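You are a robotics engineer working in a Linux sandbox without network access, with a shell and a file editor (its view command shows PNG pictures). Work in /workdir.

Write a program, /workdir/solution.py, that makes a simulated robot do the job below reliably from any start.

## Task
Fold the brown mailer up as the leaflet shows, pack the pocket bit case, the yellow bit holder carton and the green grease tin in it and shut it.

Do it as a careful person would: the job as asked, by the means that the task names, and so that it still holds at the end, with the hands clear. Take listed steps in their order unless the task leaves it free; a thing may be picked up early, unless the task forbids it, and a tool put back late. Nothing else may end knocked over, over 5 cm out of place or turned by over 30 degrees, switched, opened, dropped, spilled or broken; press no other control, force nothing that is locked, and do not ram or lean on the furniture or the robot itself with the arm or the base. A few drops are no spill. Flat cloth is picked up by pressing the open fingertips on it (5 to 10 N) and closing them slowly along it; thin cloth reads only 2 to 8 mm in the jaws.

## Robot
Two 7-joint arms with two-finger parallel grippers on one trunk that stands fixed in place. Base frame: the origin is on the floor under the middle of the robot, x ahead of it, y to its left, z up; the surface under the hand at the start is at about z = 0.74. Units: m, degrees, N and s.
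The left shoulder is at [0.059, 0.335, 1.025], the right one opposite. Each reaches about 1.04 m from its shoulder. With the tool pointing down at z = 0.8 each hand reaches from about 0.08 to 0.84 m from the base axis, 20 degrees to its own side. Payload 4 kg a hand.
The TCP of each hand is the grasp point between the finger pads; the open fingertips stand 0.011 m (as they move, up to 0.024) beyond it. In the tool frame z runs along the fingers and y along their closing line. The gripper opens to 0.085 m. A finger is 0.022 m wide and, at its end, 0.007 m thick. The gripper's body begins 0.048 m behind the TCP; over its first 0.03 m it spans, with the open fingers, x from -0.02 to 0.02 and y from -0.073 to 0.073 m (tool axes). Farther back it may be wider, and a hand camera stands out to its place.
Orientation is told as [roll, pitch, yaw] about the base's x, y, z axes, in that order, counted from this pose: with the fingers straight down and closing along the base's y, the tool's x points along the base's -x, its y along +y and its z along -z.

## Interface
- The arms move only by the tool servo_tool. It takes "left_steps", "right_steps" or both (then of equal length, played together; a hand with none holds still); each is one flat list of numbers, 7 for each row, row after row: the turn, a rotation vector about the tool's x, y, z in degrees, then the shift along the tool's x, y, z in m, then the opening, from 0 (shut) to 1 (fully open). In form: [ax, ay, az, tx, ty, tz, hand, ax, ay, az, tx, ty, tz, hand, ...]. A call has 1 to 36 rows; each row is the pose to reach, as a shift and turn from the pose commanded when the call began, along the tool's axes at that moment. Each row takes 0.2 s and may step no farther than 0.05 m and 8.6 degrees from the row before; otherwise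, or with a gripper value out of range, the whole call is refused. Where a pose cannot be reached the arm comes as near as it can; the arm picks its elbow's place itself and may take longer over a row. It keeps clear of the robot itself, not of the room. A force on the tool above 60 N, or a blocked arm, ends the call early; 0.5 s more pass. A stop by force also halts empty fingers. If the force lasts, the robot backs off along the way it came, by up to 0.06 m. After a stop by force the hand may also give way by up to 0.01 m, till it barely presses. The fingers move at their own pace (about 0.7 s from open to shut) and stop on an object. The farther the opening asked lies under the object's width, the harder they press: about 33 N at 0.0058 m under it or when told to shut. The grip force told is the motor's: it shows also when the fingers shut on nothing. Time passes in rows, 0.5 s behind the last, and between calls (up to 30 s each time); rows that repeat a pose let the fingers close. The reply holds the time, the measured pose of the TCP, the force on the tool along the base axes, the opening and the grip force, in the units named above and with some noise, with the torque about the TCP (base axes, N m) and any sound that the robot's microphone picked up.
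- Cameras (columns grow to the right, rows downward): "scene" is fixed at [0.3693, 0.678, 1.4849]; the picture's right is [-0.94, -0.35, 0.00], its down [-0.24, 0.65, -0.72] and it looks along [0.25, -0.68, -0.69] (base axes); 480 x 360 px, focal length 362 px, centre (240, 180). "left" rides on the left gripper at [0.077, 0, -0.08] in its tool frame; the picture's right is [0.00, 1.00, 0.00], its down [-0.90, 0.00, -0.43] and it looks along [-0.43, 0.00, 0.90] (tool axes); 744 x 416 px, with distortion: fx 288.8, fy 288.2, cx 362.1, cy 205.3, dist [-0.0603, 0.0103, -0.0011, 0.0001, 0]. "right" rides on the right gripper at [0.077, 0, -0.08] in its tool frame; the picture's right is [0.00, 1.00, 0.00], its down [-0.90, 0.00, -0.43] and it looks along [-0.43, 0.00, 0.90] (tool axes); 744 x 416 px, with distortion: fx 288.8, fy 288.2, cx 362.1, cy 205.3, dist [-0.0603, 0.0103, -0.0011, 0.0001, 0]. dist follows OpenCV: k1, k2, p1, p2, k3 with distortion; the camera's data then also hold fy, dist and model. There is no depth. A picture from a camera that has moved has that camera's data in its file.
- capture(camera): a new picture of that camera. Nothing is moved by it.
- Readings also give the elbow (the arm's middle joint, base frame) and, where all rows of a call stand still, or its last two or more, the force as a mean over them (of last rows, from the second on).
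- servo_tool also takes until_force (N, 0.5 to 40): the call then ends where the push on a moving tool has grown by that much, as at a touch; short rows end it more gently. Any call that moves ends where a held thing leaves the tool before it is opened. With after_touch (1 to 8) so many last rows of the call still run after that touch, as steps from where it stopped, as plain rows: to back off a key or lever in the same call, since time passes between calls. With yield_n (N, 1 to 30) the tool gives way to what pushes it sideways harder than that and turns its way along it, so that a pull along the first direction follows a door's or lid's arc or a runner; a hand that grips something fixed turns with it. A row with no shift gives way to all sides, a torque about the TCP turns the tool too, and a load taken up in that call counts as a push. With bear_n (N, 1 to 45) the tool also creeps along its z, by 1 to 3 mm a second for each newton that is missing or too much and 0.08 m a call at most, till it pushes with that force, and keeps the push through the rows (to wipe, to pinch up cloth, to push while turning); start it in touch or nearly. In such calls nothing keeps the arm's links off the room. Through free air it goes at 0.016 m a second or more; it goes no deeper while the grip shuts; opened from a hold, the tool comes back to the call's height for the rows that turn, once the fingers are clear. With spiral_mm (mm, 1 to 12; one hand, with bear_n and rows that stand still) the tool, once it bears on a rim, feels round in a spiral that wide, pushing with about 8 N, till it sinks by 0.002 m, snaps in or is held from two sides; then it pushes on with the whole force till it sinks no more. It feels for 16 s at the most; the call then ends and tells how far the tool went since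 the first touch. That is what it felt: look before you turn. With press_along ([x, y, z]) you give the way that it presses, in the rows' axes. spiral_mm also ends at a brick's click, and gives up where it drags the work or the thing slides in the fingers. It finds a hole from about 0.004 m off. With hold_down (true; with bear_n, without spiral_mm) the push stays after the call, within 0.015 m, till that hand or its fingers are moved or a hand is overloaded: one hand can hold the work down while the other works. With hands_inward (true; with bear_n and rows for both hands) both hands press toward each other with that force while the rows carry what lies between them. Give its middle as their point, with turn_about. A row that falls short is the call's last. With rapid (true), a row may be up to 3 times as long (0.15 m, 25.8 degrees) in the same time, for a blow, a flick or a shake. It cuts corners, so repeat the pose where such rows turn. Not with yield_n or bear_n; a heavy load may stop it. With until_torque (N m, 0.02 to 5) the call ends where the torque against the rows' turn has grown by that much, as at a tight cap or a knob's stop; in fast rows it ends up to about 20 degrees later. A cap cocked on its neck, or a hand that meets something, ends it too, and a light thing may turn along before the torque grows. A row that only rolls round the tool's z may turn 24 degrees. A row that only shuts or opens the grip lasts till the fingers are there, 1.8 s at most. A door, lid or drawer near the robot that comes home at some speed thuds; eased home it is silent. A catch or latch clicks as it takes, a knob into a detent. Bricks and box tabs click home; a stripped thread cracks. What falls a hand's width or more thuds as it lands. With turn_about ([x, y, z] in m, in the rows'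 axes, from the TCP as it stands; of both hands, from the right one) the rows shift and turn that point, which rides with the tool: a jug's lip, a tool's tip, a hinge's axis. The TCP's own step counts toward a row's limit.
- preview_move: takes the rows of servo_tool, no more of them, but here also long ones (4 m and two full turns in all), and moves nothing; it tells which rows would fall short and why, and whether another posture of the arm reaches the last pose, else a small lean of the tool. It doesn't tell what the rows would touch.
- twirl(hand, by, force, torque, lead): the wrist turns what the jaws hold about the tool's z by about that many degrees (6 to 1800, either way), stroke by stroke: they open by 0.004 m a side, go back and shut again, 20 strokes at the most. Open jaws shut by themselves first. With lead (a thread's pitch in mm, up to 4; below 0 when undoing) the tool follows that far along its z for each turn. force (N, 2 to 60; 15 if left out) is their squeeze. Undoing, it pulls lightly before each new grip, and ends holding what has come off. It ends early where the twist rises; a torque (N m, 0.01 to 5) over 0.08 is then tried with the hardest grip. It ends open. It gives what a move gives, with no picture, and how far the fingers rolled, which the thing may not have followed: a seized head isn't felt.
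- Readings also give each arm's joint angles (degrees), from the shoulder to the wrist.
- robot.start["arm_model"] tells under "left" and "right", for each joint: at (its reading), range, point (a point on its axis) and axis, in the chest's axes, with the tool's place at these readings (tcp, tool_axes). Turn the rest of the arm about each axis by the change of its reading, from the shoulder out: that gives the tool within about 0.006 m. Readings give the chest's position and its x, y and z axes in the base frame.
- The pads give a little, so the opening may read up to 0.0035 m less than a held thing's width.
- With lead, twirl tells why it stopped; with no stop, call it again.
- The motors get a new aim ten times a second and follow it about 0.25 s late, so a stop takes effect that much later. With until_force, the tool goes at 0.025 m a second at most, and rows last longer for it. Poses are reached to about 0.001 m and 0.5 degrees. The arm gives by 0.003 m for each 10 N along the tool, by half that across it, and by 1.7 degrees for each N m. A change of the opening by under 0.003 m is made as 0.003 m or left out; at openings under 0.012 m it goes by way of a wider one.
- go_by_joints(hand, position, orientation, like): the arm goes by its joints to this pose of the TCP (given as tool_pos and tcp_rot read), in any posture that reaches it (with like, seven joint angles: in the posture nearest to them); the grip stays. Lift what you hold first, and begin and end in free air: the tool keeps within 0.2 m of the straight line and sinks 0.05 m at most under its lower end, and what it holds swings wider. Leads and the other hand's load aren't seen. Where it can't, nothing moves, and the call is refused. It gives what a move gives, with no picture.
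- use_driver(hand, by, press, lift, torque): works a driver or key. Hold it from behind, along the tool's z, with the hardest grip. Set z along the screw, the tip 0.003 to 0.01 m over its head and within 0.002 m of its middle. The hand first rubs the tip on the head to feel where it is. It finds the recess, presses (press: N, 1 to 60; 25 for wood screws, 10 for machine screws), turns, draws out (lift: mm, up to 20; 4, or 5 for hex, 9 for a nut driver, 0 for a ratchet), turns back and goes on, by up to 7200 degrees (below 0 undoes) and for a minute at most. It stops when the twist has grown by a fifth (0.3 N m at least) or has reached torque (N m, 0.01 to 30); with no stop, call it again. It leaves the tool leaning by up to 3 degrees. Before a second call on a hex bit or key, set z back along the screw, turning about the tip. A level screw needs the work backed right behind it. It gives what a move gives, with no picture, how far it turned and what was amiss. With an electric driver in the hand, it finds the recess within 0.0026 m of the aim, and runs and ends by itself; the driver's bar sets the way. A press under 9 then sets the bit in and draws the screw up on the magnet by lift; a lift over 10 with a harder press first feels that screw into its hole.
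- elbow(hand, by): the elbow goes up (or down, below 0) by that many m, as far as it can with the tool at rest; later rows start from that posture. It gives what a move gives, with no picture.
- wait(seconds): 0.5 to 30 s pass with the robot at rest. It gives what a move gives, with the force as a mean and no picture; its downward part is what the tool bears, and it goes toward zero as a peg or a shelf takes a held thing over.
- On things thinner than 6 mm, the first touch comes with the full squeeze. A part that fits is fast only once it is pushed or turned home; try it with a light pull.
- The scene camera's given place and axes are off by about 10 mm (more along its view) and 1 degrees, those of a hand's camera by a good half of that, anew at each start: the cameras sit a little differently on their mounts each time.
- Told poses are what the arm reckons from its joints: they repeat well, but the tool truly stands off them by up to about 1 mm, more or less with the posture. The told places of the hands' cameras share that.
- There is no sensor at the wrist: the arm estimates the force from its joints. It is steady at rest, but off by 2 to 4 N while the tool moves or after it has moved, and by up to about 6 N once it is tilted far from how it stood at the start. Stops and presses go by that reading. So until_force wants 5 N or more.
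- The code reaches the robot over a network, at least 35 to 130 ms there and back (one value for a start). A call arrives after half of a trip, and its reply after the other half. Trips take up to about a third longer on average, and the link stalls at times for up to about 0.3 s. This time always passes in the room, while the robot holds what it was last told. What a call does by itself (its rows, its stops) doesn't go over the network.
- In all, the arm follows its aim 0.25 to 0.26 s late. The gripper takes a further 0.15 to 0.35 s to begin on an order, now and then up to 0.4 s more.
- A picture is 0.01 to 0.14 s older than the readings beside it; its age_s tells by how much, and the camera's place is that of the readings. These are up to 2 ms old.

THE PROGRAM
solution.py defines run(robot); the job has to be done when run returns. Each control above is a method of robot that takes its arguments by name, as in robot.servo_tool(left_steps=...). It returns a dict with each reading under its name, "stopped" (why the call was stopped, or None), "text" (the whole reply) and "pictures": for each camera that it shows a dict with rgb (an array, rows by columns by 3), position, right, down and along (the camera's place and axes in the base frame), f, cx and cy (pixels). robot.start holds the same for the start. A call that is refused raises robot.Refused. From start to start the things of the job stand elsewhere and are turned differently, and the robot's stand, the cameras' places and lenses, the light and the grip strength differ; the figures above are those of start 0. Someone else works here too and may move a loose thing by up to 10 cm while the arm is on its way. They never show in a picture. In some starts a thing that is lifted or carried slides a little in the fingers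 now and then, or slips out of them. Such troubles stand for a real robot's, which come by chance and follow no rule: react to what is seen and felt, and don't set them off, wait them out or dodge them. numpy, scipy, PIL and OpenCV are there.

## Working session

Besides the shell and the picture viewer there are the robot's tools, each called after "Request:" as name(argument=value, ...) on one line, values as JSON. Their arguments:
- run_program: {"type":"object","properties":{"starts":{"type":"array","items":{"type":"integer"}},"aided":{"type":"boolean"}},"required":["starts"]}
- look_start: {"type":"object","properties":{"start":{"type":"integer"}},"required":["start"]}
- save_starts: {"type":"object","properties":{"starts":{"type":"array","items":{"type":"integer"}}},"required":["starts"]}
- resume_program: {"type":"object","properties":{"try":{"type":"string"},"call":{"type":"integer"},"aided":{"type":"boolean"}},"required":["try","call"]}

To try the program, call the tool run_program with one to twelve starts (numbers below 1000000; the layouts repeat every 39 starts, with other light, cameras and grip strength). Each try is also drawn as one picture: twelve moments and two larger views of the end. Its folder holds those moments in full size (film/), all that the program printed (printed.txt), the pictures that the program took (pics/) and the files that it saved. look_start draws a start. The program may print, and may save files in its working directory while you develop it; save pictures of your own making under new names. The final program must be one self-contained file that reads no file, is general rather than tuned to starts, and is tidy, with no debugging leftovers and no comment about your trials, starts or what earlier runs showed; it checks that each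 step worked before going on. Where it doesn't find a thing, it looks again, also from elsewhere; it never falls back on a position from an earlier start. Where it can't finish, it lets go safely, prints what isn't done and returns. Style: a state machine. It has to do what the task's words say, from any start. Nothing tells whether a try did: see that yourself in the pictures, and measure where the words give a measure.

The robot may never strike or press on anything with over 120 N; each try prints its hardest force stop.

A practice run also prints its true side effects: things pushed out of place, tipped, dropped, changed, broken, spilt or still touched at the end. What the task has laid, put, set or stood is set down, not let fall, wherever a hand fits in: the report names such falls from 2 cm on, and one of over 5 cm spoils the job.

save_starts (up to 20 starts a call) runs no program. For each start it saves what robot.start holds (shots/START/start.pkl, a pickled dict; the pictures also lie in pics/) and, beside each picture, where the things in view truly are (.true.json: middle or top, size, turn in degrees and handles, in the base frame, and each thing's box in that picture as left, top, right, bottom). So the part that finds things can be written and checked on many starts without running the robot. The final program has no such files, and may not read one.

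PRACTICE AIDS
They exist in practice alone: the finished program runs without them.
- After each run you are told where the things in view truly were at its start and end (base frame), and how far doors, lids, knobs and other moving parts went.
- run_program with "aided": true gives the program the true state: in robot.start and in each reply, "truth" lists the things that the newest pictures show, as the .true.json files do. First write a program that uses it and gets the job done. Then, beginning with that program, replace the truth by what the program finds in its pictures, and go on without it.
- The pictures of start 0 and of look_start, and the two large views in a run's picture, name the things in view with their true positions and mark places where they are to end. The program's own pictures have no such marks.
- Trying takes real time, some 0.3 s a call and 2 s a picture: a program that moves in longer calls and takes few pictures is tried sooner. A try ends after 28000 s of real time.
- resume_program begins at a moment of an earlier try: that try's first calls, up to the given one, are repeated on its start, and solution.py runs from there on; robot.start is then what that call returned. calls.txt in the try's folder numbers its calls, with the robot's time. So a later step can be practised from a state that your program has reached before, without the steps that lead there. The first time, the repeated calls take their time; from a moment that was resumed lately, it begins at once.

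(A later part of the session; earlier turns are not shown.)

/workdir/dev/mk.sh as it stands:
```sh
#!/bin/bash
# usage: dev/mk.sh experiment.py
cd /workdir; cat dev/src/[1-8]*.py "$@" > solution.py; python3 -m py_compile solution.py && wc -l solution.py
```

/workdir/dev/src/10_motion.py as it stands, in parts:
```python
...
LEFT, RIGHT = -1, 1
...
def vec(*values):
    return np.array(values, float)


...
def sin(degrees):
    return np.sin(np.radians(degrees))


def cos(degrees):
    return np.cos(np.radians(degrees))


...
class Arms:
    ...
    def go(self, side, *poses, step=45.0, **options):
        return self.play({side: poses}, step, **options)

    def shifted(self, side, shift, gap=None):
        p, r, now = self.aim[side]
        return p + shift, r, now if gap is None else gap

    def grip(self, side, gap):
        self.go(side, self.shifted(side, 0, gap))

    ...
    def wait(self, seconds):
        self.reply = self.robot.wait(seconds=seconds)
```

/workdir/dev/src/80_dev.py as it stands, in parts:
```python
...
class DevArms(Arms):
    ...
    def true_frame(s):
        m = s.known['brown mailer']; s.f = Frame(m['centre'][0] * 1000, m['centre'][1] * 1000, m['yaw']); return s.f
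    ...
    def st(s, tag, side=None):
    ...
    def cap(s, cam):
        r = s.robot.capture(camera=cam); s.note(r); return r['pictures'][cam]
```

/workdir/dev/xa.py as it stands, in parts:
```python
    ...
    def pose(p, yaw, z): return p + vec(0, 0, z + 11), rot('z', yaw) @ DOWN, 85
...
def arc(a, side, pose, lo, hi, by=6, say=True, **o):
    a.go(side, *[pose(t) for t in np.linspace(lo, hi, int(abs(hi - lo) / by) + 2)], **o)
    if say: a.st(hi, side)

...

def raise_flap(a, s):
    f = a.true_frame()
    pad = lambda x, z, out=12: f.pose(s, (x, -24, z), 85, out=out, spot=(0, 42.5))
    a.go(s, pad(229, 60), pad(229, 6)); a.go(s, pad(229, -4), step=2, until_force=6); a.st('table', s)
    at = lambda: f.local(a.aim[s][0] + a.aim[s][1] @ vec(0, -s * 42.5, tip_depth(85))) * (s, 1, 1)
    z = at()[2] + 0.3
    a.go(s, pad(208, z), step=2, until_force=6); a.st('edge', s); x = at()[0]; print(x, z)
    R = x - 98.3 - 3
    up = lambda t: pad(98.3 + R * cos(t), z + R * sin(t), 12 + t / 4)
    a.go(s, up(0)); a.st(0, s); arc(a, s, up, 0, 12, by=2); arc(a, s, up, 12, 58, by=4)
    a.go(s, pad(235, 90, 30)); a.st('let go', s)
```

Request:
run_program(starts=[22,25], aided=true)

```text
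start 22: the program ran to its end; ended at 199 s after 85 calls; force stops 0; side effects: mailer front is still touched; picture: runs/021_start22/film.png
truly, at the start (base frame, m): brown mailer middle [0.541, -0.007, 0.741], turned -106.0 degrees; pocket bit case middle [0.654, 0.299, 0.748], turned 17.0 degrees; brown mailer inside top [0.545, -0.008, 0.743], turned -106.0 degrees; yellow bit holder carton middle [0.497, -0.328, 0.748], turned -71.0 degrees; green grease tin middle [0.611, -0.317, 0.748], turned -60.0 degrees; brown mailer left front ear middle [0.497, 0.127, 0.741], turned to -0.0 degrees (shut 90.0, open 0.0); brown mailer left outer wall middle [0.576, 0.115, 0.741], turned to -0.0 degrees (shut 90.0, open 0.0); brown mailer left wall top middle [0.585, 0.146, 0.741], turned to -0.0 degrees (shut 90.0, open 0.0); brown mailer left inner wall middle [0.593, 0.177, 0.741], turned to -0.0 degrees (shut 90.0, open 0.0); brown mailer left back ear middle [0.649, 0.084, 0.741], turned to 0.0 degrees (shut 90.0, open 0.0); brown mailer front wall middle [0.464, 0.015, 0.741], turned to 0.0 degrees (shut 90.0, open 0.0); brown mailer back wall middle [0.619, -0.029, 0.741], turned to -0.0 degrees (shut 90.0, open 0.0); brown mailer left lid wing middle [0.724, 0.053, 0.741], turned to 0.0 degrees (shut 90.0, open 0.0); brown mailer right inner wall middle [0.489, -0.191, 0.741], turned to -0.0 degrees (shut 90.0, open 0.0); brown mailer right wall top middle [0.497, -0.161, 0.741], turned to -0.0 degrees (shut 90.0, open 0.0); brown mailer lid middle [0.694, -0.051, 0.741], turned to -0.0 degrees (shut 90.0, open 0.0)
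truly, at the end (base frame, m): brown mailer middle [0.503, 0.003, 0.742], turned -92.0 degrees; pocket bit case middle [0.654, 0.299, 0.748], turned 17.0 degrees; brown mailer inside top [0.507, 0.003, 0.743], turned -92.0 degrees; yellow bit holder carton middle [0.497, -0.328, 0.748], turned -71.0 degrees; green grease tin middle [0.611, -0.317, 0.748], turned -60.0 degrees; brown mailer left front ear middle [0.475, 0.102, 0.771], turned to 82.5 degrees (shut 90.0, open 0.0); brown mailer front wall middle [0.449, 0.005, 0.77], turned to 85.6 degrees (shut 90.0, open 0.0); brown mailer left outer wall middle [0.508, 0.13, 0.742], turned to 0.2 degrees (shut 90.0, open 0.0); brown mailer left back ear middle [0.546, 0.102, 0.775], turned to 76.4 degrees (shut 90.0, open 0.0); brown mailer left wall top middle [0.509, 0.163, 0.742], turned to -0.0 degrees (shut 90.0, open 0.0); brown mailer right inner wall middle [0.496, -0.188, 0.742], turned to 0.5 degrees (shut 90.0, open 0.0); brown mailer right wall top middle [0.497, -0.157, 0.742], turned to -0.4 degrees (shut 90.0, open 0.0); brown mailer back wall middle [0.564, 0.001, 0.769], turned to 71.5 degrees (shut 90.0, open 0.0); brown mailer right front ear middle [0.468, -0.093, 0.771], turned to 83.0 degrees (shut 90.0, open 0.0); brown mailer right outer wall middle [0.498, -0.124, 0.742], turned to 0.0 degrees (shut 90.0, open 0.0); brown mailer left inner wall middle [0.51, 0.194, 0.742], turned to -0.0 degrees (shut 90.0, open 0.0)
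truly, parts that move: brown mailer left front ear turns from 90 (shut) to 0 (open) degrees: -0 at the start, -4.4 to 148.5 on the way, 82.5 at the end; brown mailer left outer wall turns from 90 (shut) to 0 (open) degrees: -0 at the start, -0 to 0.2 on the way, 0.2 at the end; brown mailer left wall top turns from 90 (shut) to 0 (open) degrees: -0 at the start, -0 to -0 on the way, -0 at the end; brown mailer left inner wall turns from 90 (shut) to 0 (open) degrees: -0 at the start, -0 to -0 on the way, -0 at the end; brown mailer left back ear turns from 90 (shut) to 0 (open) degrees: 0 at the start, -1.2 to 138 on the way, 76.4 at the end; brown mailer front wall turns from 90 (shut) to 0 (open) degrees: 0 at the start, -1.4 to 136.9 on the way, 85.6 at the end; brown mailer back wall turns from 90 (shut) to 0 (open) degrees: -0 at the start, -0.7 to 93.8 on the way, 71.5 at the end; brown mailer left lid wing turns from 90 (shut) to 0 (open) degrees: 0 at the start, 0 to 0.3 on the way, 0.3 at the end
LID=9
[2] 102 t=32 l tip [-58 31 179] g0 F[-0 1 -5] m=[0 0 1] 0 0 | B=94 LID=10
[3] 32 t=35 l tip [-58 212 79] g0 F[-1 -2 -5] m=[0 0 1] 0 0 | B=41
[4] slid t=40 m=[-2 51 1] 0 0 | B=38
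edge 82.0
[5] 146 t=52 l tip [-59 -87 116] g0 F[ 1 0 -1] m=[0 0 2] 0 0 | B~38 LID=12
[6] 62 t=66 l tip [-58 150 149] g0 F[-1 -2 -5] m=[0 0 2] 0 0 | B=79
[7] 143 t=86 l tip [-65 -27 27] g0 F[-2 -4 4] m=[-0 2 1] -1 0 | F=136 B=78 lfe=-2 rfe=-2
[8] 65 t=100 l tip [-66 -83 36] g0 F[ 0 1 -1] m=[-0 2 1] -1 0 | F=81 B=78
[9] walls done t=107 r tip [42 49 93] g84 F[ 3 2 -1] m=[-4 20 1] 0 0 | F=81 B=76
[10] gripped t=114 r tip [ 44 -52 21] g3 F[ 5 2 11] m=[1 2 2] 0 0 | F=86 B=75
[11] 90 t=122 l tip [-102  16  17] g0 F[-3 0 -1] m=[0 0 2] 0 0 | F=86 B=80 lbe=87
[12] 150 t=124 l tip [-71 23 17] g0 F[-2 -1 -3] m=[0 0 2] 0 0 | F=86 B=74 lbe=138
[13] 55 t=129 l tip [-126  29  17] g0 F[ 1 -1 -3] m=[-1 -0 2] 0 0 | F=85 B=72 lbe=76
[14] 90 t=135 l tip [-102 -19  17] g0 F[-1 -2 -3] m=[1 1 2] 0 0 | F=85 B=72 lfe=86 lbe=76
[15] 150 t=138 l tip [-72 -25 17] g0 F[ 0 -0 -3] m=[1 0 1] 0 0 | F=85 B=71 lfe=148 lbe=76
[16] 55 t=143 l tip [-126 -32  18] g0 F[ 1 -0 -2] m=[0 0 2] 0 0 | F=86 B=71 lfe=83 lbe=76
[17] gripped t=156 l tip [-46 -53 18] g3 F[ 1 -2 10] m=[ 1 -1 2] 0 0 | F=86 B=71 lfe=83 lbe=76
[18] 90 t=162 r tip [100 18 19] g0 F[4 4 1] m=[0 0 2] 0 0 | F=86 B~71 lfe=83 lbe=76 rbe=89
[19] 150 t=165 r tip [70 24 19] g0 F[4 2 0] m=[-0 1 2] 0 0 | F=86 B=74 lfe=83 lbe=76 rbe=139
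[20] 55 t=170 r tip [125 31 19] g0 F[ 3 2 -0] m=[1 1 2] 0 0 | F=86 B~72 lfe=83 lbe=76 rbe=78
[21] 90 t=176 r tip [101 -17 19] g0 F[ 6 3 -0] m=[-0 1 2] 0 0 | F=86 B~72 lfe=82 lbe=76 rfe=88 rbe=78
[22] 150 t=178 r tip [ 70 -24 20] g0 F[3 3 2] m=[0 0 2] 0 0 | F=86 B=72 lfe=82 lbe=76 rfe=149 rbe=78
[23] 55 t=183 r tip [125 -31 19] g0 F[3 2 0] m=[0 0 2] 0 0 | F=86 B=72 lfe=82 lbe=76 rfe=83 rbe=78
[24] table t=189 r tip [187 -24  9] g85 F[1 0 5] m=[0 0 2] 0 0 | F=86 B=72 lfe=82 lbe=76 rfe=83 rbe=78
[25] edge t=191 r tip [182 -24 10] g85 F[2 0 3] m=[0 0 2] 0 0 | F=86 B=72 lfe=82 lbe=76 rfe=83 rbe=78
223.5527842934829 0.9193676790688867
[26] 0 t=191 r tip [181 -23 10] g85 F[6 0 7] m=[0 0 2] 0 0 | F=86 B=72 lfe=82 lbe=76 rfe=83 rbe=78
[27] 12 t=194 r tip [177 -24 36] g85 F[-0 0 2] m=[0 0 2] 0 0 | F=86 B=72 lfe=82 lbe=76 rfe=83 rbe=78
[28] 58 t=198 r tip [126 -25 122] g85 F[2 3 0] m=[0 0 2] 0 0 | F=86 B=72 lfe=82 lbe=76 rfe=83 rbe=78
[29] let go t=199 r tip [199 -26 109] g85 F[2 3 0] m=[0 0 1] 0 0 | F=86 B=72 lfe=82 lbe=76 rfe=83 rbe~78

start 25: the program ran to its end; ended at 194 s after 87 calls; force stops 0; side effects: mailer front is still touched; picture: runs/021_start25/film.png
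truly, at the start (base frame, m): brown mailer middle [0.436, 0.014, 0.741], turned -73.0 degrees; pocket bit case middle [0.535, 0.298, 0.748], turned 149.0 degrees; brown mailer inside top [0.44, 0.016, 0.743], turned -73.0 degrees; yellow bit holder carton middle [0.545, -0.322, 0.748], turned 8.0 degrees; green grease tin middle [0.646, -0.394, 0.748], turned -87.0 degrees; brown mailer left back ear middle [0.477, 0.15, 0.741], turned to 0.0 degrees (shut 90.0, open 0.0); brown mailer left outer wall middle [0.398, 0.136, 0.741], turned to -0.0 degrees (shut 90.0, open 0.0); brown mailer left wall top middle [0.389, 0.167, 0.741], turned to -0.0 degrees (shut 90.0, open 0.0); brown mailer back wall middle [0.513, 0.038, 0.741], turned to -0.0 degrees (shut 90.0, open 0.0); brown mailer left inner wall middle [0.379, 0.197, 0.741], turned to -0.0 degrees (shut 90.0, open 0.0); brown mailer left front ear middle [0.326, 0.103, 0.741], turned to -0.0 degrees (shut 90.0, open 0.0); brown mailer left lid wing middle [0.556, 0.165, 0.741], turned to 0.0 degrees (shut 90.0, open 0.0); brown mailer front wall middle [0.359, -0.009, 0.741], turned to 0.0 degrees (shut 90.0, open 0.0); brown mailer lid middle [0.588, 0.062, 0.741], turned to -0.0 degrees (shut 90.0, open 0.0); brown mailer right front ear middle [0.395, -0.121, 0.741], turned to -0.0 degrees (shut 90.0, open 0.0); brown mailer right inner wall middle [0.493, -0.168, 0.741], turned to -0.0 degrees (shut 90.0, open 0.0)
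truly, at the end (base frame, m): brown mailer middle [0.497, 0.005, 0.742], turned -85.0 degrees; pocket bit case middle [0.535, 0.298, 0.748], turned 149.0 degrees; brown mailer inside top [0.501, 0.005, 0.743], turned -85.0 degrees; yellow bit holder carton middle [0.545, -0.322, 0.748], turned 8.0 degrees; green grease tin middle [0.646, -0.394, 0.748], turned -87.0 degrees; brown mailer left front ear middle [0.458, 0.099, 0.771], turned to 84.6 degrees (shut 90.0, open 0.0); brown mailer front wall middle [0.443, 0.0, 0.77], turned to 85.7 degrees (shut 90.0, open 0.0); brown mailer left outer wall middle [0.486, 0.132, 0.742], turned to 0.0 degrees (shut 90.0, open 0.0); brown mailer left back ear middle [0.527, 0.107, 0.774], turned to 79.1 degrees (shut 90.0, open 0.0); brown mailer left wall top middle [0.484, 0.164, 0.742], turned to -0.0 degrees (shut 90.0, open 0.0); brown mailer right inner wall middle [0.512, -0.186, 0.742], turned to -0.0 degrees (shut 90.0, open 0.0); brown mailer back wall middle [0.556, 0.01, 0.769], turned to 73.6 degrees (shut 90.0, open 0.0); brown mailer right wall top middle [0.509, -0.155, 0.742], turned to -0.1 degrees (shut 90.0, open 0.0); brown mailer right front ear middle [0.473, -0.094, 0.771], turned to 86.1 degrees (shut 90.0, open 0.0); brown mailer right outer wall middle [0.507, -0.122, 0.742], turned to 0.1 degrees (shut 90.0, open 0.0); brown mailer right lid wing middle [0.587, -0.096, 0.845], turned to -0.0 degrees (shut 90.0, open 0.0)
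truly, parts that move: brown mailer left back ear turns from 90 (shut) to 0 (open) degrees: 0 at the start, -1.2 to 142 on the way, 79.1 at the end; brown mailer left outer wall turns from 90 (shut) to 0 (open) degrees: -0 at the start, -0 to -0 on the way, 0 at the end; brown mailer left wall top turns from 90 (shut) to 0 (open) degrees: -0 at the start, -0 to -0 on the way, -0 at the end; brown mailer back wall turns from 90 (shut) to 0 (open) degrees: -0 at the start, -0.7 to 94 on the way, 73.6 at the end; brown mailer left inner wall turns from 90 (shut) to 0 (open) degrees: -0 at the start, -0 to -0 on the way, -0 at the end; brown mailer left front ear turns from 90 (shut) to 0 (open) degrees: -0 at the start, -7.9 to 150.8 on the way, 84.6 at the end; brown mailer left lid wing turns from 90 (shut) to 0 (open) degrees: 0 at the start, 0 to 0.3 on the way, 0.3 at the end; brown mailer front wall turns from 90 (shut) to 0 (open) degrees: 0 at the start, -1.3 to 138.6 on the way, 85.7 at the end
179] g0 F[-3 -1 2] m=[-1 0 1] 0 0 | B=94 LID=9
[3] 32 t=38 l tip [-57 211 80] g0 F[-2 -2 0] m=[-1 0 1] 0 0 | B=43
[4] slid t=42 m=[-1 55 1] 0 0 | B=40
edge 84.0
[5] 146 t=54 l tip [-58 -87 115] g0 F[-2 -0 1] m=[0 0 2] 0 0 | B~40 LID=12 rbe=-2
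[6] 62 t=67 l tip [-57 151 149] g0 F[-2 -2 -0] m=[0 0 1] 0 0 | B=79
[7] 143 t=85 l tip [-65 -27 27] g0 F[-2 -7 6] m=[0 1 1] 0 0 | F=138 B=79 lfe=-5 rfe=-5
[8] 65 t=98 l tip [-65 -82 36] g0 F[ 1 -0 0] m=[0 1 1] 0 0 | F=82 B=79
[9] walls done t=106 r tip [ 45 147 92] g84 F[1 1 1] m=[ -4 113  1] 4 0 | F=82 B=73
[10] gripped t=113 r tip [ 45 -52 20] g3 F[ 2 -0 10] m=[0 0 1] 0 0 | F=86 B=73
[11] 90 t=120 l tip [-100  17  18] g0 F[-3 -2 0] m=[0 0 2] 1 0 | F=86 B=83 lbe=88
[12] 150 t=122 l tip [-70 23 19] g0 F[-2 -2 0] m=[0 0 1] 0 0 | F=86 B=75 lbe=142
[13] 55 t=127 l tip [-125  30  19] g0 F[ 0 -2 -1] m=[0 0 1] 0 0 | F=86 B=74 lbe=79
[14] 90 t=133 l tip [-101 -18  18] g0 F[-3 -2 -2] m=[1 2 2] -1 0 | F=86 B=74 lfe=87 lbe=79
[15] 150 t=136 l tip [-70 -25 18] g0 F[-2 -0 0] m=[1 1 1] 0 0 | F=86 B=74 lfe=151 lbe=79
[16] 55 t=140 l tip [-125 -31  18] g0 F[-1 -1 -2] m=[0 1 1] 0 0 | F=86 B=74 lfe=85 lbe=79
[17] gripped t=154 l tip [-45 -54 20] g3 F[-2 -3 9] m=[ 1 -1 2] 0 0 | F=86 B=74 lfe=85 lbe=79
[18] 90 t=160 r tip [100 18 18] g0 F[3 1 1] m=[0 0 2] -1 0 | F=86 B~74 lfe=85 lbe=79 rbe=90
[19] 150 t=162 r tip [70 25 19] g0 F[ 3 -1 1] m=[0 0 2] -1 0 | F=86 B=75 lfe=85 lbe=79 rbe=145
[20] 55 t=167 r tip [124 30 18] g0 F[1 0 1] m=[0 0 1] -1 0 | F=86 B~74 lfe=85 lbe=79 rbe=80
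[21] 90 t=173 r tip [100 -17 19] g0 F[ 3 -1 2] m=[-1 2 2] 1 0 | F=86 B~74 lfe=85 lbe=79 rfe=89 rbe=80
[22] 150 t=175 r tip [ 69 -24 19] g0 F[2 1 3] m=[0 1 2] 1 0 | F=86 B=74 lfe=85 lbe=79 rfe=155 rbe=80
[23] 55 t=180 r tip [124 -30 19] g0 F[ 1 -0 2] m=[0 1 2] 1 0 | F=86 B=74 lfe=85 lbe=79 rfe=86 rbe=80
[24] table t=184 r tip [187 -23 10] g85 F[1 1 2] m=[0 0 2] 0 0 | F=86 B=74 lfe=85 lbe=79 rfe=86 rbe=80
[25] edge t=187 r tip [175 -24 10] g85 F[2 0 1] m=[-2 0 1] 0 0 | F=86 B=74 lfe=85 lbe=79 rfe=86 rbe=80
216.39069029645182 1.6689695470241075
[26] 0 t=188 r tip [175 -24 10] g85 F[7 0 1] m=[-2 0 1] 0 0 | F=86 B=74 lfe=85 lbe=79 rfe=86 rbe=80
[27] 12 t=190 r tip [172 -24 37] g85 F[4 1 1] m=[-2 0 2] 0 0 | F=86 B=74 lfe=85 lbe=79 rfe=86 rbe=80 ro=6 rt=6 ri=6
[28] 58 t=193 r tip [122 -24 119] g85 F[ 2 -0 1] m=[-2 0 2] 0 0 | F=86 B=74 lfe=85 lbe=79 rfe=86 rbe=80 ri~6
[29] let go t=194 r tip [199 -25 111] g85 F[1 0 2] m=[-2 0 2] 0 0 | F=86 B=74 lfe=85 lbe=79 rfe=86 rbe~80
```

```bash
cd /workdir
awk '{printf "%s:%s ", $1,$2}' runs/021_start22/calls.txt | tr ' ' '\n' | tail -14 | tr '\n' ' '
python3 - <<'EOF'
p='dev/xa.py'; s=open(p).read()
s=s[:s.index('def raise_flap')]+'''def raise_flap(a, s):
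    f = a.true_frame()
    pad = lambda x, z, out=12: f.pose(s, (x, -24, z), 85, out=out, spot=(0, 42.5))
    a.go(s, pad(227, 50), pad(227, 8))
    a.go(s, pad(226, -0.5), pad(214, -0.5), step=4); a.st('edge', s)
    a.go(s, pad(212, 10), pad(207, 20, 16), pad(198, 30, 24), step=3); a.st('up', s)
    a.go(s, pad(185, 42, 32), pad(170, 56, 40), step=6); a.st('up', s)
    up = lambda t: pad(98.3 + 91 * cos(t), 1.4 + 91 * sin(t), np.interp(t, [40, 88], [40, 15]))
    arc(a, s, up, 38, 60); arc(a, s, up, 60, 88); a.wait(1)
    a.go(s, up(60), pad(185, 70, 30), pad(225, 80, 30)); a.st('let go', s)
'''
open(p,'w').write(s)
EOF
cat > dev/x3.py <<'EOF'

def run(robot):
    a = DevArms(robot)
    raise_flap(a, RIGHT)
EOF
dev/mk.sh dev/xa.py dev/x3.py
```

```text
72:172.7 73:175.9 74:178.1 75:180.7 76:183.1 77:184.8 78:184.9 79:186.9 80:188.9 81:190.6 82:191.4 83:194.4 84:197.7 85:198.7 279 solution.py
```

Request:
resume_program(try="021_start22", call=77, aided=true)

```text
start 22: the program ran to its end; ended at 201 s after 8 calls; force stops 0; side effects: mailer front is still touched; picture: runs/022_start22/film.png
truly, at the start (base frame, m): brown mailer middle [0.541, -0.007, 0.741], turned -106.0 degrees; pocket bit case middle [0.654, 0.299, 0.748], turned 17.0 degrees; brown mailer inside top [0.545, -0.008, 0.743], turned -106.0 degrees; yellow bit holder carton middle [0.497, -0.328, 0.748], turned -71.0 degrees; green grease tin middle [0.611, -0.317, 0.748], turned -60.0 degrees; brown mailer left front ear middle [0.497, 0.127, 0.741], turned to -0.0 degrees (shut 90.0, open 0.0); brown mailer left outer wall middle [0.576, 0.115, 0.741], turned to -0.0 degrees (shut 90.0, open 0.0); brown mailer left wall top middle [0.585, 0.146, 0.741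], turned to -0.0 degrees (shut 90.0, open 0.0); brown mailer left inner wall middle [0.593, 0.177, 0.741], turned to -0.0 degrees (shut 90.0, open 0.0); brown mailer left back ear middle [0.649, 0.084, 0.741], turned to 0.0 degrees (shut 90.0, open 0.0); brown mailer front wall middle [0.464, 0.015, 0.741], turned to 0.0 degrees (shut 90.0, open 0.0); brown mailer back wall middle [0.619, -0.029, 0.741], turned to -0.0 degrees (shut 90.0, open 0.0); brown mailer left lid wing middle [0.724, 0.053, 0.741], turned to 0.0 degrees (shut 90.0, open 0.0); brown mailer right inner wall middle [0.489, -0.191, 0.741], turned to -0.0 degrees (shut 90.0, open 0.0); brown mailer right wall top middle [0.497, -0.161, 0.741], turned to -0.0 degrees (shut 90.0, open 0.0); brown mailer lid middle [0.694, -0.051, 0.741], turned to -0.0 degrees (shut 90.0, open 0.0)
truly, at the end (base frame, m): brown mailer middle [0.503, 0.004, 0.741], turned -92.0 degrees; pocket bit case middle [0.654, 0.299, 0.748], turned 17.0 degrees; brown mailer inside top [0.507, 0.004, 0.743], turned -92.0 degrees; yellow bit holder carton middle [0.497, -0.328, 0.748], turned -71.0 degrees; green grease tin middle [0.611, -0.317, 0.748], turned -60.0 degrees; brown mailer left front ear middle [0.475, 0.106, 0.771], turned to 74.3 degrees (shut 90.0, open 0.0); brown mailer front wall middle [0.449, 0.006, 0.77], turned to 85.5 degrees (shut 90.0, open 0.0); brown mailer right inner wall middle [0.497, -0.165, 0.799], turned to 24.6 degrees (shut 90.0, open 0.0); brown mailer right wall top middle [0.497, -0.147, 0.773], turned to 1.3 degrees (shut 90.0, open 0.0); brown mailer left outer wall middle [0.508, 0.131, 0.742], turned to 0.2 degrees (shut 90.0, open 0.0); brown mailer left back ear middle [0.546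, 0.102, 0.775], turned to 76.4 degrees (shut 90.0, open 0.0); brown mailer left wall top middle [0.509, 0.163, 0.742], turned to -0.0 degrees (shut 90.0, open 0.0); brown mailer right outer wall middle [0.498, -0.12, 0.757], turned to 31.0 degrees (shut 90.0, open 0.0); brown mailer right front ear middle [0.468, -0.093, 0.771], turned to 83.0 degrees (shut 90.0, open 0.0); brown mailer back wall middle [0.564, 0.001, 0.769], turned to 71.5 degrees (shut 90.0, open 0.0); brown mailer right back ear middle [0.539, -0.097, 0.775], turned to 77.6 degrees (shut 90.0, open 0.0)
truly, parts that move: brown mailer left front ear turns from 90 (shut) to 0 (open) degrees: -0 at the start, -4.4 to 148.5 on the way, 74.3 at the end; brown mailer left outer wall turns from 90 (shut) to 0 (open) degrees: -0 at the start, -0 to 0.2 on the way, 0.2 at the end; brown mailer left wall top turns from 90 (shut) to 0 (open) degrees: -0 at the start, -0 to -0 on the way, -0 at the end; brown mailer left inner wall turns from 90 (shut) to 0 (open) degrees: -0 at the start, -0 to -0 on the way, -0 at the end; brown mailer left back ear turns from 90 (shut) to 0 (open) degrees: 0 at the start, -1.2 to 138 on the way, 76.4 at the end; brown mailer front wall turns from 90 (shut) to 0 (open) degrees: 0 at the start, -1.4 to 136.9 on the way, 85.5 at the end; brown mailer back wall turns from 90 (shut) to 0 (open) degrees: -0 at the start, -0.7 to 93.8 on the way, 71.5 at the end; brown mailer left lid wing turns from 90 (shut) to 0 (open) degrees: 0 at the start, 0 to 0.3 on the way, 0.3 at the end
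[0] edge t=189 r tip [177 -24  9] g85 F[ 8 -0 5] m=[0 0 2] 0 0 | F=86 B=72 lfe=82 lbe=76 rfe=83 rbe=78
[1] up t=193 r tip [167 -23 49] g85 F[14 1 5] m=[-3 -0 2] 0 0 | F=86 B=72 lfe=79 lbe=76 rfe=83 rbe=78 rt=14 ri=18
[2] up t=195 r tip [139 -24 83] g85 F[6 3 0] m=[-2 1 2] 0 0 | F=86 B~72 lfe=78 lbe=76 rfe=83 rbe=78 ro=13 rt=11 ri=49
[3] 60 t=196 r tip [108 -25 101] g85 F[4 3 0] m=[-2 -0 2] 0 0 | F=86 B~72 lfe=78 lbe=76 rfe=83 rbe=78 ro=36 rt=11 ri=49
[4] 88 t=198 r tip [ 61 -25 104] g85 F[3 2 2] m=[-1 -0 2] 0 0 | F=86 B~72 lfe=78 lbe=76 rfe=85 rbe=79 ro=64 rt=11 ri=50
[5] let go t=201 r tip [190 -24 101] g85 F[ 2 2 -1] m=[-1 -0 2] 0 0 | F=86 B=72 lfe=74 lbe=76 rfe=83 rbe=78 ro=31 ri=25
```

```bash
cd /workdir; python3 - <<'EOF'
p='dev/xa.py'; s=open(p).read()
s=s[:s.index('def raise_flap')]+'''def raise_flap(a, s):
    f = a.true_frame()
    pad = lambda x, z, out=12: f.pose(s, (x, -24, z), 85, out=out, spot=(0, 42.5))
    def up(t):
        r = np.interp(t, [0, 12, 25, 40, 55, 90], [115.5, 113.5, 109, 101, 94, 88])
        return pad(98.3 + r * cos(t), r * sin(t) - 0.5, np.interp(t, [5, 40, 90], [12, 35, 15]))
    a.go(s, pad(227, 50), pad(227, 8))
    a.go(s, pad(226, -0.5), *[up(t) for t in (0, 2, 4, 6, 9, 12, 16, 20, 25, 30, 35, 40, 45, 50, 55)], step=6); a.st('up', s)
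    arc(a, s, up, 55, 92)
    a.go(s, up(60), pad(185, 70, 30), pad(225, 80, 30)); a.st('let go', s)

def roll(a, s):
    f = a.true_frame()
    inner = lambda x, z, gap: f.pose(s, (x, -4, z), gap, out=46, spot=(0, -gap / 2))
    outer = lambda z, gap, out: f.pose(s, (101, -4, z), gap, out=out, spot=(0, gap / 2))
    a.go(s, f.pose(s, (290, -4, 90), 0, out=30)); a.go(s, inner(240, 50, 0), inner(195, 45, 0))
    a.go(s, inner(175, 58, 20), inner(150, 76, 48), inner(120, 88, 48), inner(97, 90, 48), step=12); a.st('upright', s)
    a.go(s, inner(78, 85, 48), outer(42, 48, 46), step=6); a.st('lean', s)
    a.go(s, outer(36, 48, 30), step=5); a.st('level', s)
    a.go(s, outer(30, 44, 20), outer(24, 36, 10), step=3); a.st('down', s)
    a.go(s, *[outer(24, g, (g - 24) / 1.2 * (g > 24)) for g in (32, 28, 24, 20, 16, 13)]); a.st('near', s)
    a.go(s, *[f.pose(s, (94.9, -4, 24), 0)] * 4); a.st('pinch', s)
    a.grip(s, 30); a.go(s, a.shifted(s, vec(0, 0, 70))); a.st('rolled', s)
'''
open(p,'w').write(s)
EOF
cat > dev/x3.py <<'EOF'

def run(robot):
    a = DevArms(robot)
    raise_flap(a, RIGHT); roll(a, RIGHT); a.cap('scene'); a.cap('left'); a.cap('right')
EOF
dev/mk.sh dev/xa.py dev/x3.py
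```

```text
292 solution.py
```

Request:
resume_program(try="021_start22", call=77, aided=true)

```text
start 22: the program ran to its end; ended at 216 s after 17 calls; force stops 0; side effects: mailer front is still touched; picture: runs/023_start22/film.png
truly, at the start (base frame, m): brown mailer middle [0.541, -0.007, 0.741], turned -106.0 degrees; pocket bit case middle [0.654, 0.299, 0.748], turned 17.0 degrees; brown mailer inside top [0.545, -0.008, 0.743], turned -106.0 degrees; yellow bit holder carton middle [0.497, -0.328, 0.748], turned -71.0 degrees; green grease tin middle [0.611, -0.317, 0.748], turned -60.0 degrees; brown mailer left front ear middle [0.497, 0.127, 0.741], turned to -0.0 degrees (shut 90.0, open 0.0); brown mailer left outer wall middle [0.576, 0.115, 0.741], turned to -0.0 degrees (shut 90.0, open 0.0); brown mailer left wall top middle [0.585, 0.146, 0.741], turned to -0.0 degrees (shut 90.0, open 0.0); brown mailer left inner wall middle [0.593, 0.177, 0.741], turned to -0.0 degrees (shut 90.0, open 0.0); brown mailer left back ear middle [0.649, 0.084, 0.741], turned to 0.0 degrees (shut 90.0, open 0.0); brown mailer front wall middle [0.464, 0.015, 0.741], turned to 0.0 degrees (shut 90.0, open 0.0); brown mailer back wall middle [0.619, -0.029, 0.741], turned to -0.0 degrees (shut 90.0, open 0.0); brown mailer left lid wing middle [0.724, 0.053, 0.741], turned to 0.0 degrees (shut 90.0, open 0.0); brown mailer right inner wall middle [0.489, -0.191, 0.741], turned to -0.0 degrees (shut 90.0, open 0.0); brown mailer right wall top middle [0.497, -0.161, 0.741], turned to -0.0 degrees (shut 90.0, open 0.0); brown mailer lid middle [0.694, -0.051, 0.741], turned to -0.0 degrees (shut 90.0, open 0.0)
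truly, at the end (base frame, m): brown mailer middle [0.503, 0.003, 0.742], turned -92.0 degrees; pocket bit case middle [0.654, 0.299, 0.748], turned 17.0 degrees; brown mailer inside top [0.507, 0.003, 0.743], turned -92.0 degrees; yellow bit holder carton middle [0.497, -0.328, 0.748], turned -71.0 degrees; green grease tin middle [0.611, -0.317, 0.748], turned -60.0 degrees; brown mailer left front ear middle [0.475, 0.103, 0.771], turned to 79.6 degrees (shut 90.0, open 0.0); brown mailer front wall middle [0.449, 0.005, 0.77], turned to 85.6 degrees (shut 90.0, open 0.0); brown mailer right lid wing middle [0.584, -0.108, 0.845], turned to 0.0 degrees (shut 90.0, open 0.0); brown mailer right front ear middle [0.468, -0.093, 0.771], turned to 83.0 degrees (shut 90.0, open 0.0); brown mailer left outer wall middle [0.508, 0.13, 0.742], turned to 0.2 degrees (shut 90.0, open 0.0); brown mailer right back ear middle [0.539, -0.098, 0.775], turned to 77.6 degrees (shut 90.0, open 0.0); brown mailer left back ear middle [0.546, 0.102, 0.775], turned to 76.4 degrees (shut 90.0, open 0.0); brown mailer left wall top middle [0.509, 0.163, 0.742], turned to -0.0 degrees (shut 90.0, open 0.0); brown mailer right outer wall middle [0.498, -0.124, 0.742], turned to 0.0 degrees (shut 90.0, open 0.0); brown mailer back wall middle [0.564, 0.001, 0.769], turned to 71.4 degrees (shut 90.0, open 0.0); brown mailer lid middle [0.588, 0.0, 0.844], turned to 0.4 degrees (shut 90.0, open 0.0)
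truly, parts that move: brown mailer left front ear turns from 90 (shut) to 0 (open) degrees: -0 at the start, -0 to 82.5 on the way, 79.6 at the end; brown mailer left outer wall turns from 90 (shut) to 0 (open) degrees: -0 at the start, -0 to 0.2 on the way, 0.2 at the end; brown mailer left wall top turns from 90 (shut) to 0 (open) degrees: -0 at the start, -0 to -0 on the way, -0 at the end; brown mailer left inner wall turns from 90 (shut) to 0 (open) degrees: -0 at the start, -0 to -0 on the way, -0 at the end; brown mailer left back ear turns from 90 (shut) to 0 (open) degrees: 0 at the start, 0 to 76.4 on the way, 76.4 at the end; brown mailer front wall turns from 90 (shut) to 0 (open) degrees: 0 at the start, 0 to 85.6 on the way, 85.6 at the end; brown mailer back wall turns from 90 (shut) to 0 (open) degrees: -0 at the start, -0 to 71.5 on the way, 71.4 at the end; brown mailer left lid wing turns from 90 (shut) to 0 (open) degrees: 0 at the start, 0 to 0.3 on the way, 0.3 at the end
[0] up t=194 r tip [116 -24 97] g85 F[ 2 1 -1] m=[0 0 2] 0 0 | F=86 B=71 lfe=80 lbe=76 rfe=83 rbe=78 rt=10
[1] 92 t=196 r tip [ 55 -24 99] g85 F[0 2 0] m=[0 0 2] 0 0 | F=86 B=71 lfe=80 lbe=76 rfe=83 rbe=78 rt=10
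[2] let go t=198 r tip [190 -24 101] g85 F[ 2 0 -0] m=[0 0 2] 0 0 | F=86 B=71 lfe=80 lbe=76 rfe=83 rbe=78 rt=10
[3] upright t=204 r tip [114 -5 73] g48 F[ 3 2 -0] m=[0 0 2] 0 0 | F=86 B=71 lfe=80 lbe=76 rfe=83 rbe=78 rt=10
[4] lean t=206 r tip [85 -4 59] g48 F[3 1 1] m=[0 0 2] 0 0 | F=86 B=71 lfe=80 lbe=76 rfe=83 rbe=78 rt=10
[5] level t=207 r tip [81 -4 47] g48 F[4 2 2] m=[0 0 2] 0 0 | F=86 B=71 lfe=80 lbe=76 rfe=83 rbe=78 rt=10
[6] down t=210 r tip [85 -5 27] g36 F[2 2 1] m=[0 0 2] 0 0 | F=86 B=71 lfe=80 lbe=76 rfe=83 rbe=78 rt=10
[7] near t=212 r tip [96 -4 24] g13 F[ 0 -0 -0] m=[0 0 2] 0 0 | F=86 B=71 lfe=80 lbe=76 rfe=83 rbe=78 rt=10
[8] pinch t=214 r tip [95 -4 24] g3 F[-1 -0 0] m=[0 0 2] 0 0 | F=86 B=71 lfe=80 lbe=76 rfe=89 rbe=78 rt=10
[9] rolled t=216 r tip [96 -4 95] g30 F[ 0 -0 -1] m=[0 0 2] 0 0 | F=86 B=71 lfe=80 lbe=76 rfe=83 rbe=78 rt=10
```

```bash
cd /workdir; cat dev/src/10_motion.py; cat dev/src/80_dev.py; cat dev/src/81_edges.py
```

```text
import cv2
import numpy as np
from scipy.spatial.transform import Rotation

LEFT, RIGHT = -1, 1
NAME = {LEFT: "left", RIGHT: "right"}
TABLE = 740.0
OPEN = 85.0
DOWN = np.diag([-1.0, 1.0, -1.0])


class Trouble(Exception):
    """A step did not work."""


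def vec(*values):
    return np.array(values, float)


def rot(axis, degrees):
    return Rotation.from_euler(axis, degrees, degrees=True).as_matrix()


def sin(degrees):
    return np.sin(np.radians(degrees))


def cos(degrees):
    return np.cos(np.radians(degrees))


def tip_depth(gap):
    """How far the fingertips stand beyond the TCP at this opening."""
    return 24.3 - 57.15 * (1 - np.sqrt(1 - (gap / 114.3 - 0.0924) ** 2))


class Frame:
    """A frame on the table: X to the right, Y away from the robot, z up."""

    def __init__(self, x, y, yaw):
        self.x, self.y, self.yaw = x, y, yaw
        self.origin, self.axes = vec(x, y, TABLE), rot("z", yaw)

    def point(self, *local):
        return self.origin + self.axes @ vec(*local)

    def local(self, point):
        return (np.asarray(point) - self.origin) @ self.axes

    def pose(self, side, at, gap, out=0, back=0, turn=0, swing=0, spot=(0, 0)):
        """Hand pose with its fingertips at a point whose X counts toward the hand's own side.

        The upright hand has its camera toward the front. It is turned (camera inward at 90),
        leant outward, leant back and swung about the vertical, in that order. The spot
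        (toward the camera, along the closing line toward the hand's own side) picks the
        point of the fingertips that is placed."""
        axes = (self.axes @ rot("z", side * swing) @ rot("x", -back) @ rot("y", side * out)
                @ rot("z", 90 - side * turn) @ DOWN)
        tip = vec(spot[0], -side * spot[1], tip_depth(gap))
        return self.point(side * at[0], at[1], at[2]) - axes @ tip, axes, gap


class Arms:
    """Moves both hands through poses (TCP, tool axes, opening) given in the base frame."""

    def __init__(self, robot):
        self.robot, self.reply = robot, robot.start
        self.aim = {}
        for side in NAME:
            gap = self.gap(side)
            self.aim[side] = (*self.measured(side), 0.0 if gap < 4 else min(gap, OPEN))

    def measured(self, side):
        name = NAME[side]
        return 1000 * vec(*self.reply[name + "_tool_pos"]), rot("xyz", self.reply[name + "_tcp_rot"]) @ DOWN

    def gap(self, side):
        return 1000 * self.reply[NAME[side] + "_width"]

    def force(self, side):
        return vec(*self.reply[NAME[side] + "_force"])

    def sync(self, side):
        self.aim[side] = (*self.measured(side), self.aim[side][2])

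    def rows(self, side, poses, step):
        rows, (p0, r0, g0) = [], self.aim[side]
        for p1, r1, g1 in poses:
            turn = Rotation.from_matrix(r0.T @ r1).as_rotvec()
            count = int(np.ceil(max(np.linalg.norm(p1 - p0) / step, np.degrees(np.linalg.norm(turn)) / 8.3, 1) - 1e-6))
            for part in np.arange(1, count + 1) / count:
                rows.append((p0 + part * (p1 - p0), r0 @ Rotation.from_rotvec(part * turn).as_matrix(), g0 + part * (g1 - g0)))
            p0, r0, g0 = p1, r1, g1
        return rows

    def play(self, paths, step=45.0, **options):
        """Runs the paths of one or both hands together and tells why they ended early, or None."""
        rows = {side: self.rows(side, poses, step) for side, poses in paths.items()}
        count = max(map(len, rows.values()))
        for first in range(0, count, 36):
            steps = {}
            for side, path in rows.items():
                p0, r0, _ = self.aim[side]
                part = (path + path[-1:] * count)[first:min(first + 36, count)]
                steps[NAME[side] + "_steps"] = [
                    round(float(value), 6) for p, r, gap in part
                    for value in (*Rotation.from_matrix(r0.T @ r).as_rotvec(degrees=True), *(p - p0) @ r0 / 1000, gap / OPEN)]
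                self.aim[side] = part[-1]
            self.reply = self.robot.servo_tool(**steps, **options)
            ended = self.reply["stopped"] or next((line for line in self.reply["text"].split("\n") if "reach" in line), None)
            if ended or "bear_n" in options:
                for side in rows:
                    self.sync(side)
            if ended:
                return ended
        return None

    def go(self, side, *poses, step=45.0, **options):
        return self.play({side: poses}, step, **options)

    def shifted(self, side, shift, gap=None):
        p, r, now = self.aim[side]
        return p + shift, r, now if gap is None else gap

    def grip(self, side, gap):
        self.go(side, self.shifted(side, 0, gap))

    def downward(self, side):
        return [float(value) for value in -self.aim[side][1][2]]

    def press(self, side, force):
        """Presses down and keeps pressing while the other hand works."""
        self.go(side, *[self.aim[side]] * 6, bear_n=force, hold_down=True, press_along=self.downward(side))

    def lift(self, side, height):
        """Takes a pressing hand straight up into free air."""
        goal = self.shifted(side, vec(0, 0, height))
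        if self.go(side, goal, step=25):
            self.go(side, goal, step=25)
        self.sync(side)

    def wait(self, seconds):
        self.reply = self.robot.wait(seconds=seconds)


import pickle, time
SHORT = {'front wall':'F','back wall':'B','lid':'LID','tuck flap':'T','left front ear':'lfe','left back ear':'lbe','right front ear':'rfe','right back ear':'rbe','left outer wall':'lo','left wall top':'lt','left inner wall':'li','right outer wall':'ro','right wall top':'rt','right inner wall':'ri','left lid wing':'lw','right lid wing':'rw'}
class DevArms(Arms):
    def __init__(s, robot):
        super().__init__(robot); s.log = []; s.known = {}; s.f = None; s.note()
    def note(s, reply=None):
        t = (reply or s.reply).get('truth', [])
        if isinstance(t, dict): t = t.get('things', t)
        s.fresh = {x['name']: x for x in t}; s.known.update(s.fresh)
    def play(s, paths, step=45.0, **o):
        e = super().play(paths, step, **o); s.note()
        if e and 'held thing' not in e and 'until_force' not in o:
            print('   ENDED', [NAME[k] for k in paths], str(e)[:260]); s.st('fail', list(paths)[0]); raise SystemExit
        snd = [l for l in s.reply['text'].split('\n') if 'click' in l or 'thud' in l or 'crack' in l or 'sound' in l.lower()]
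        if snd: print('   SOUND', snd)
        return e
    def wait(s, t):
        super().wait(t); s.note()
    def true_frame(s):
        m = s.known['brown mailer']; s.f = Frame(m['centre'][0] * 1000, m['centre'][1] * 1000, m['yaw']); return s.f
    def angles(s): return {v: s.known['brown mailer ' + k]['now'] for k, v in SHORT.items() if 'brown mailer ' + k in s.known}
    def st(s, tag, side=None):
        m = s.known['brown mailer']; f = s.f
        a = ' '.join(f"{v}{'=' if 'brown mailer '+k in s.fresh else '~'}{s.known['brown mailer '+k]['now']:.0f}" for k, v in SHORT.items() if 'brown mailer ' + k in s.known and abs(s.known['brown mailer '+k]['now']) > 1.5)
        h = ''
        if side:
            p, R = s.measured(side); h = f"{NAME[side][0]} tip {f.local(p + R[:, 2] * tip_depth(min(85, s.gap(side)))).round(0)} g{s.gap(side):.0f} F{(s.force(side) @ f.axes).round(0)}"
        print(f"[{len(s.log)}] {tag} t={s.reply['t']:.0f} {h} m={f.local(vec(*m['centre']) * 1000).round(0)} {m['yaw'] - f.yaw:.0f} {m['tilt']} | {a}".replace('.', '').replace('  ', ' '))
        s.log.append(dict(tag=tag, hands={k: (*s.measured(k), s.gap(k)) for k in NAME}, known=dict(s.known), f=(f.x, f.y, f.yaw), q={k: s.reply[NAME[k] + '_joint angles'] for k in NAME}))
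        pickle.dump(s.log, open('log.pkl', 'wb'))
    def cap(s, cam):
        r = s.robot.capture(camera=cam); s.note(r); return r['pictures'][cam]
EDGES = [(589, 17, 450), (518, -30, 400), (545, 2, 400), (600, 86, 450), (613, 48, 400), (537, 25, 400), (540, 36, 400), (528, -25, 400), (487, 11, 400), (596, 27, 450), (559, 102, 450), (566, -179, 400), (591, 38, 450), (550, 40, 450), (552, -58, 450), (477, -59, 350), (507, -52, 400), (561, -5, 450), (565, -1, 400), (612, 33, 450), (522, 84, 400), (560, -155, 400), (541, -7, 400), (567, -32, 400), (568, 92, 450), (436, 14, 300), (500, 30, 400), (382, -81, 300), (601, 41, 450), (500, -129, 400), (564, -47, 400), (616, 98, 450), (519, 31, 400), (539, 1, 400), (572, -107, 400), (584, 40, 400), (531, 46, 400), (566, -29, 450), (582, 8, 450)]
def true_edge(f): return min(EDGES, key=lambda e: abs(e[0] - f.x) + abs(e[1] - f.y))[2]
```

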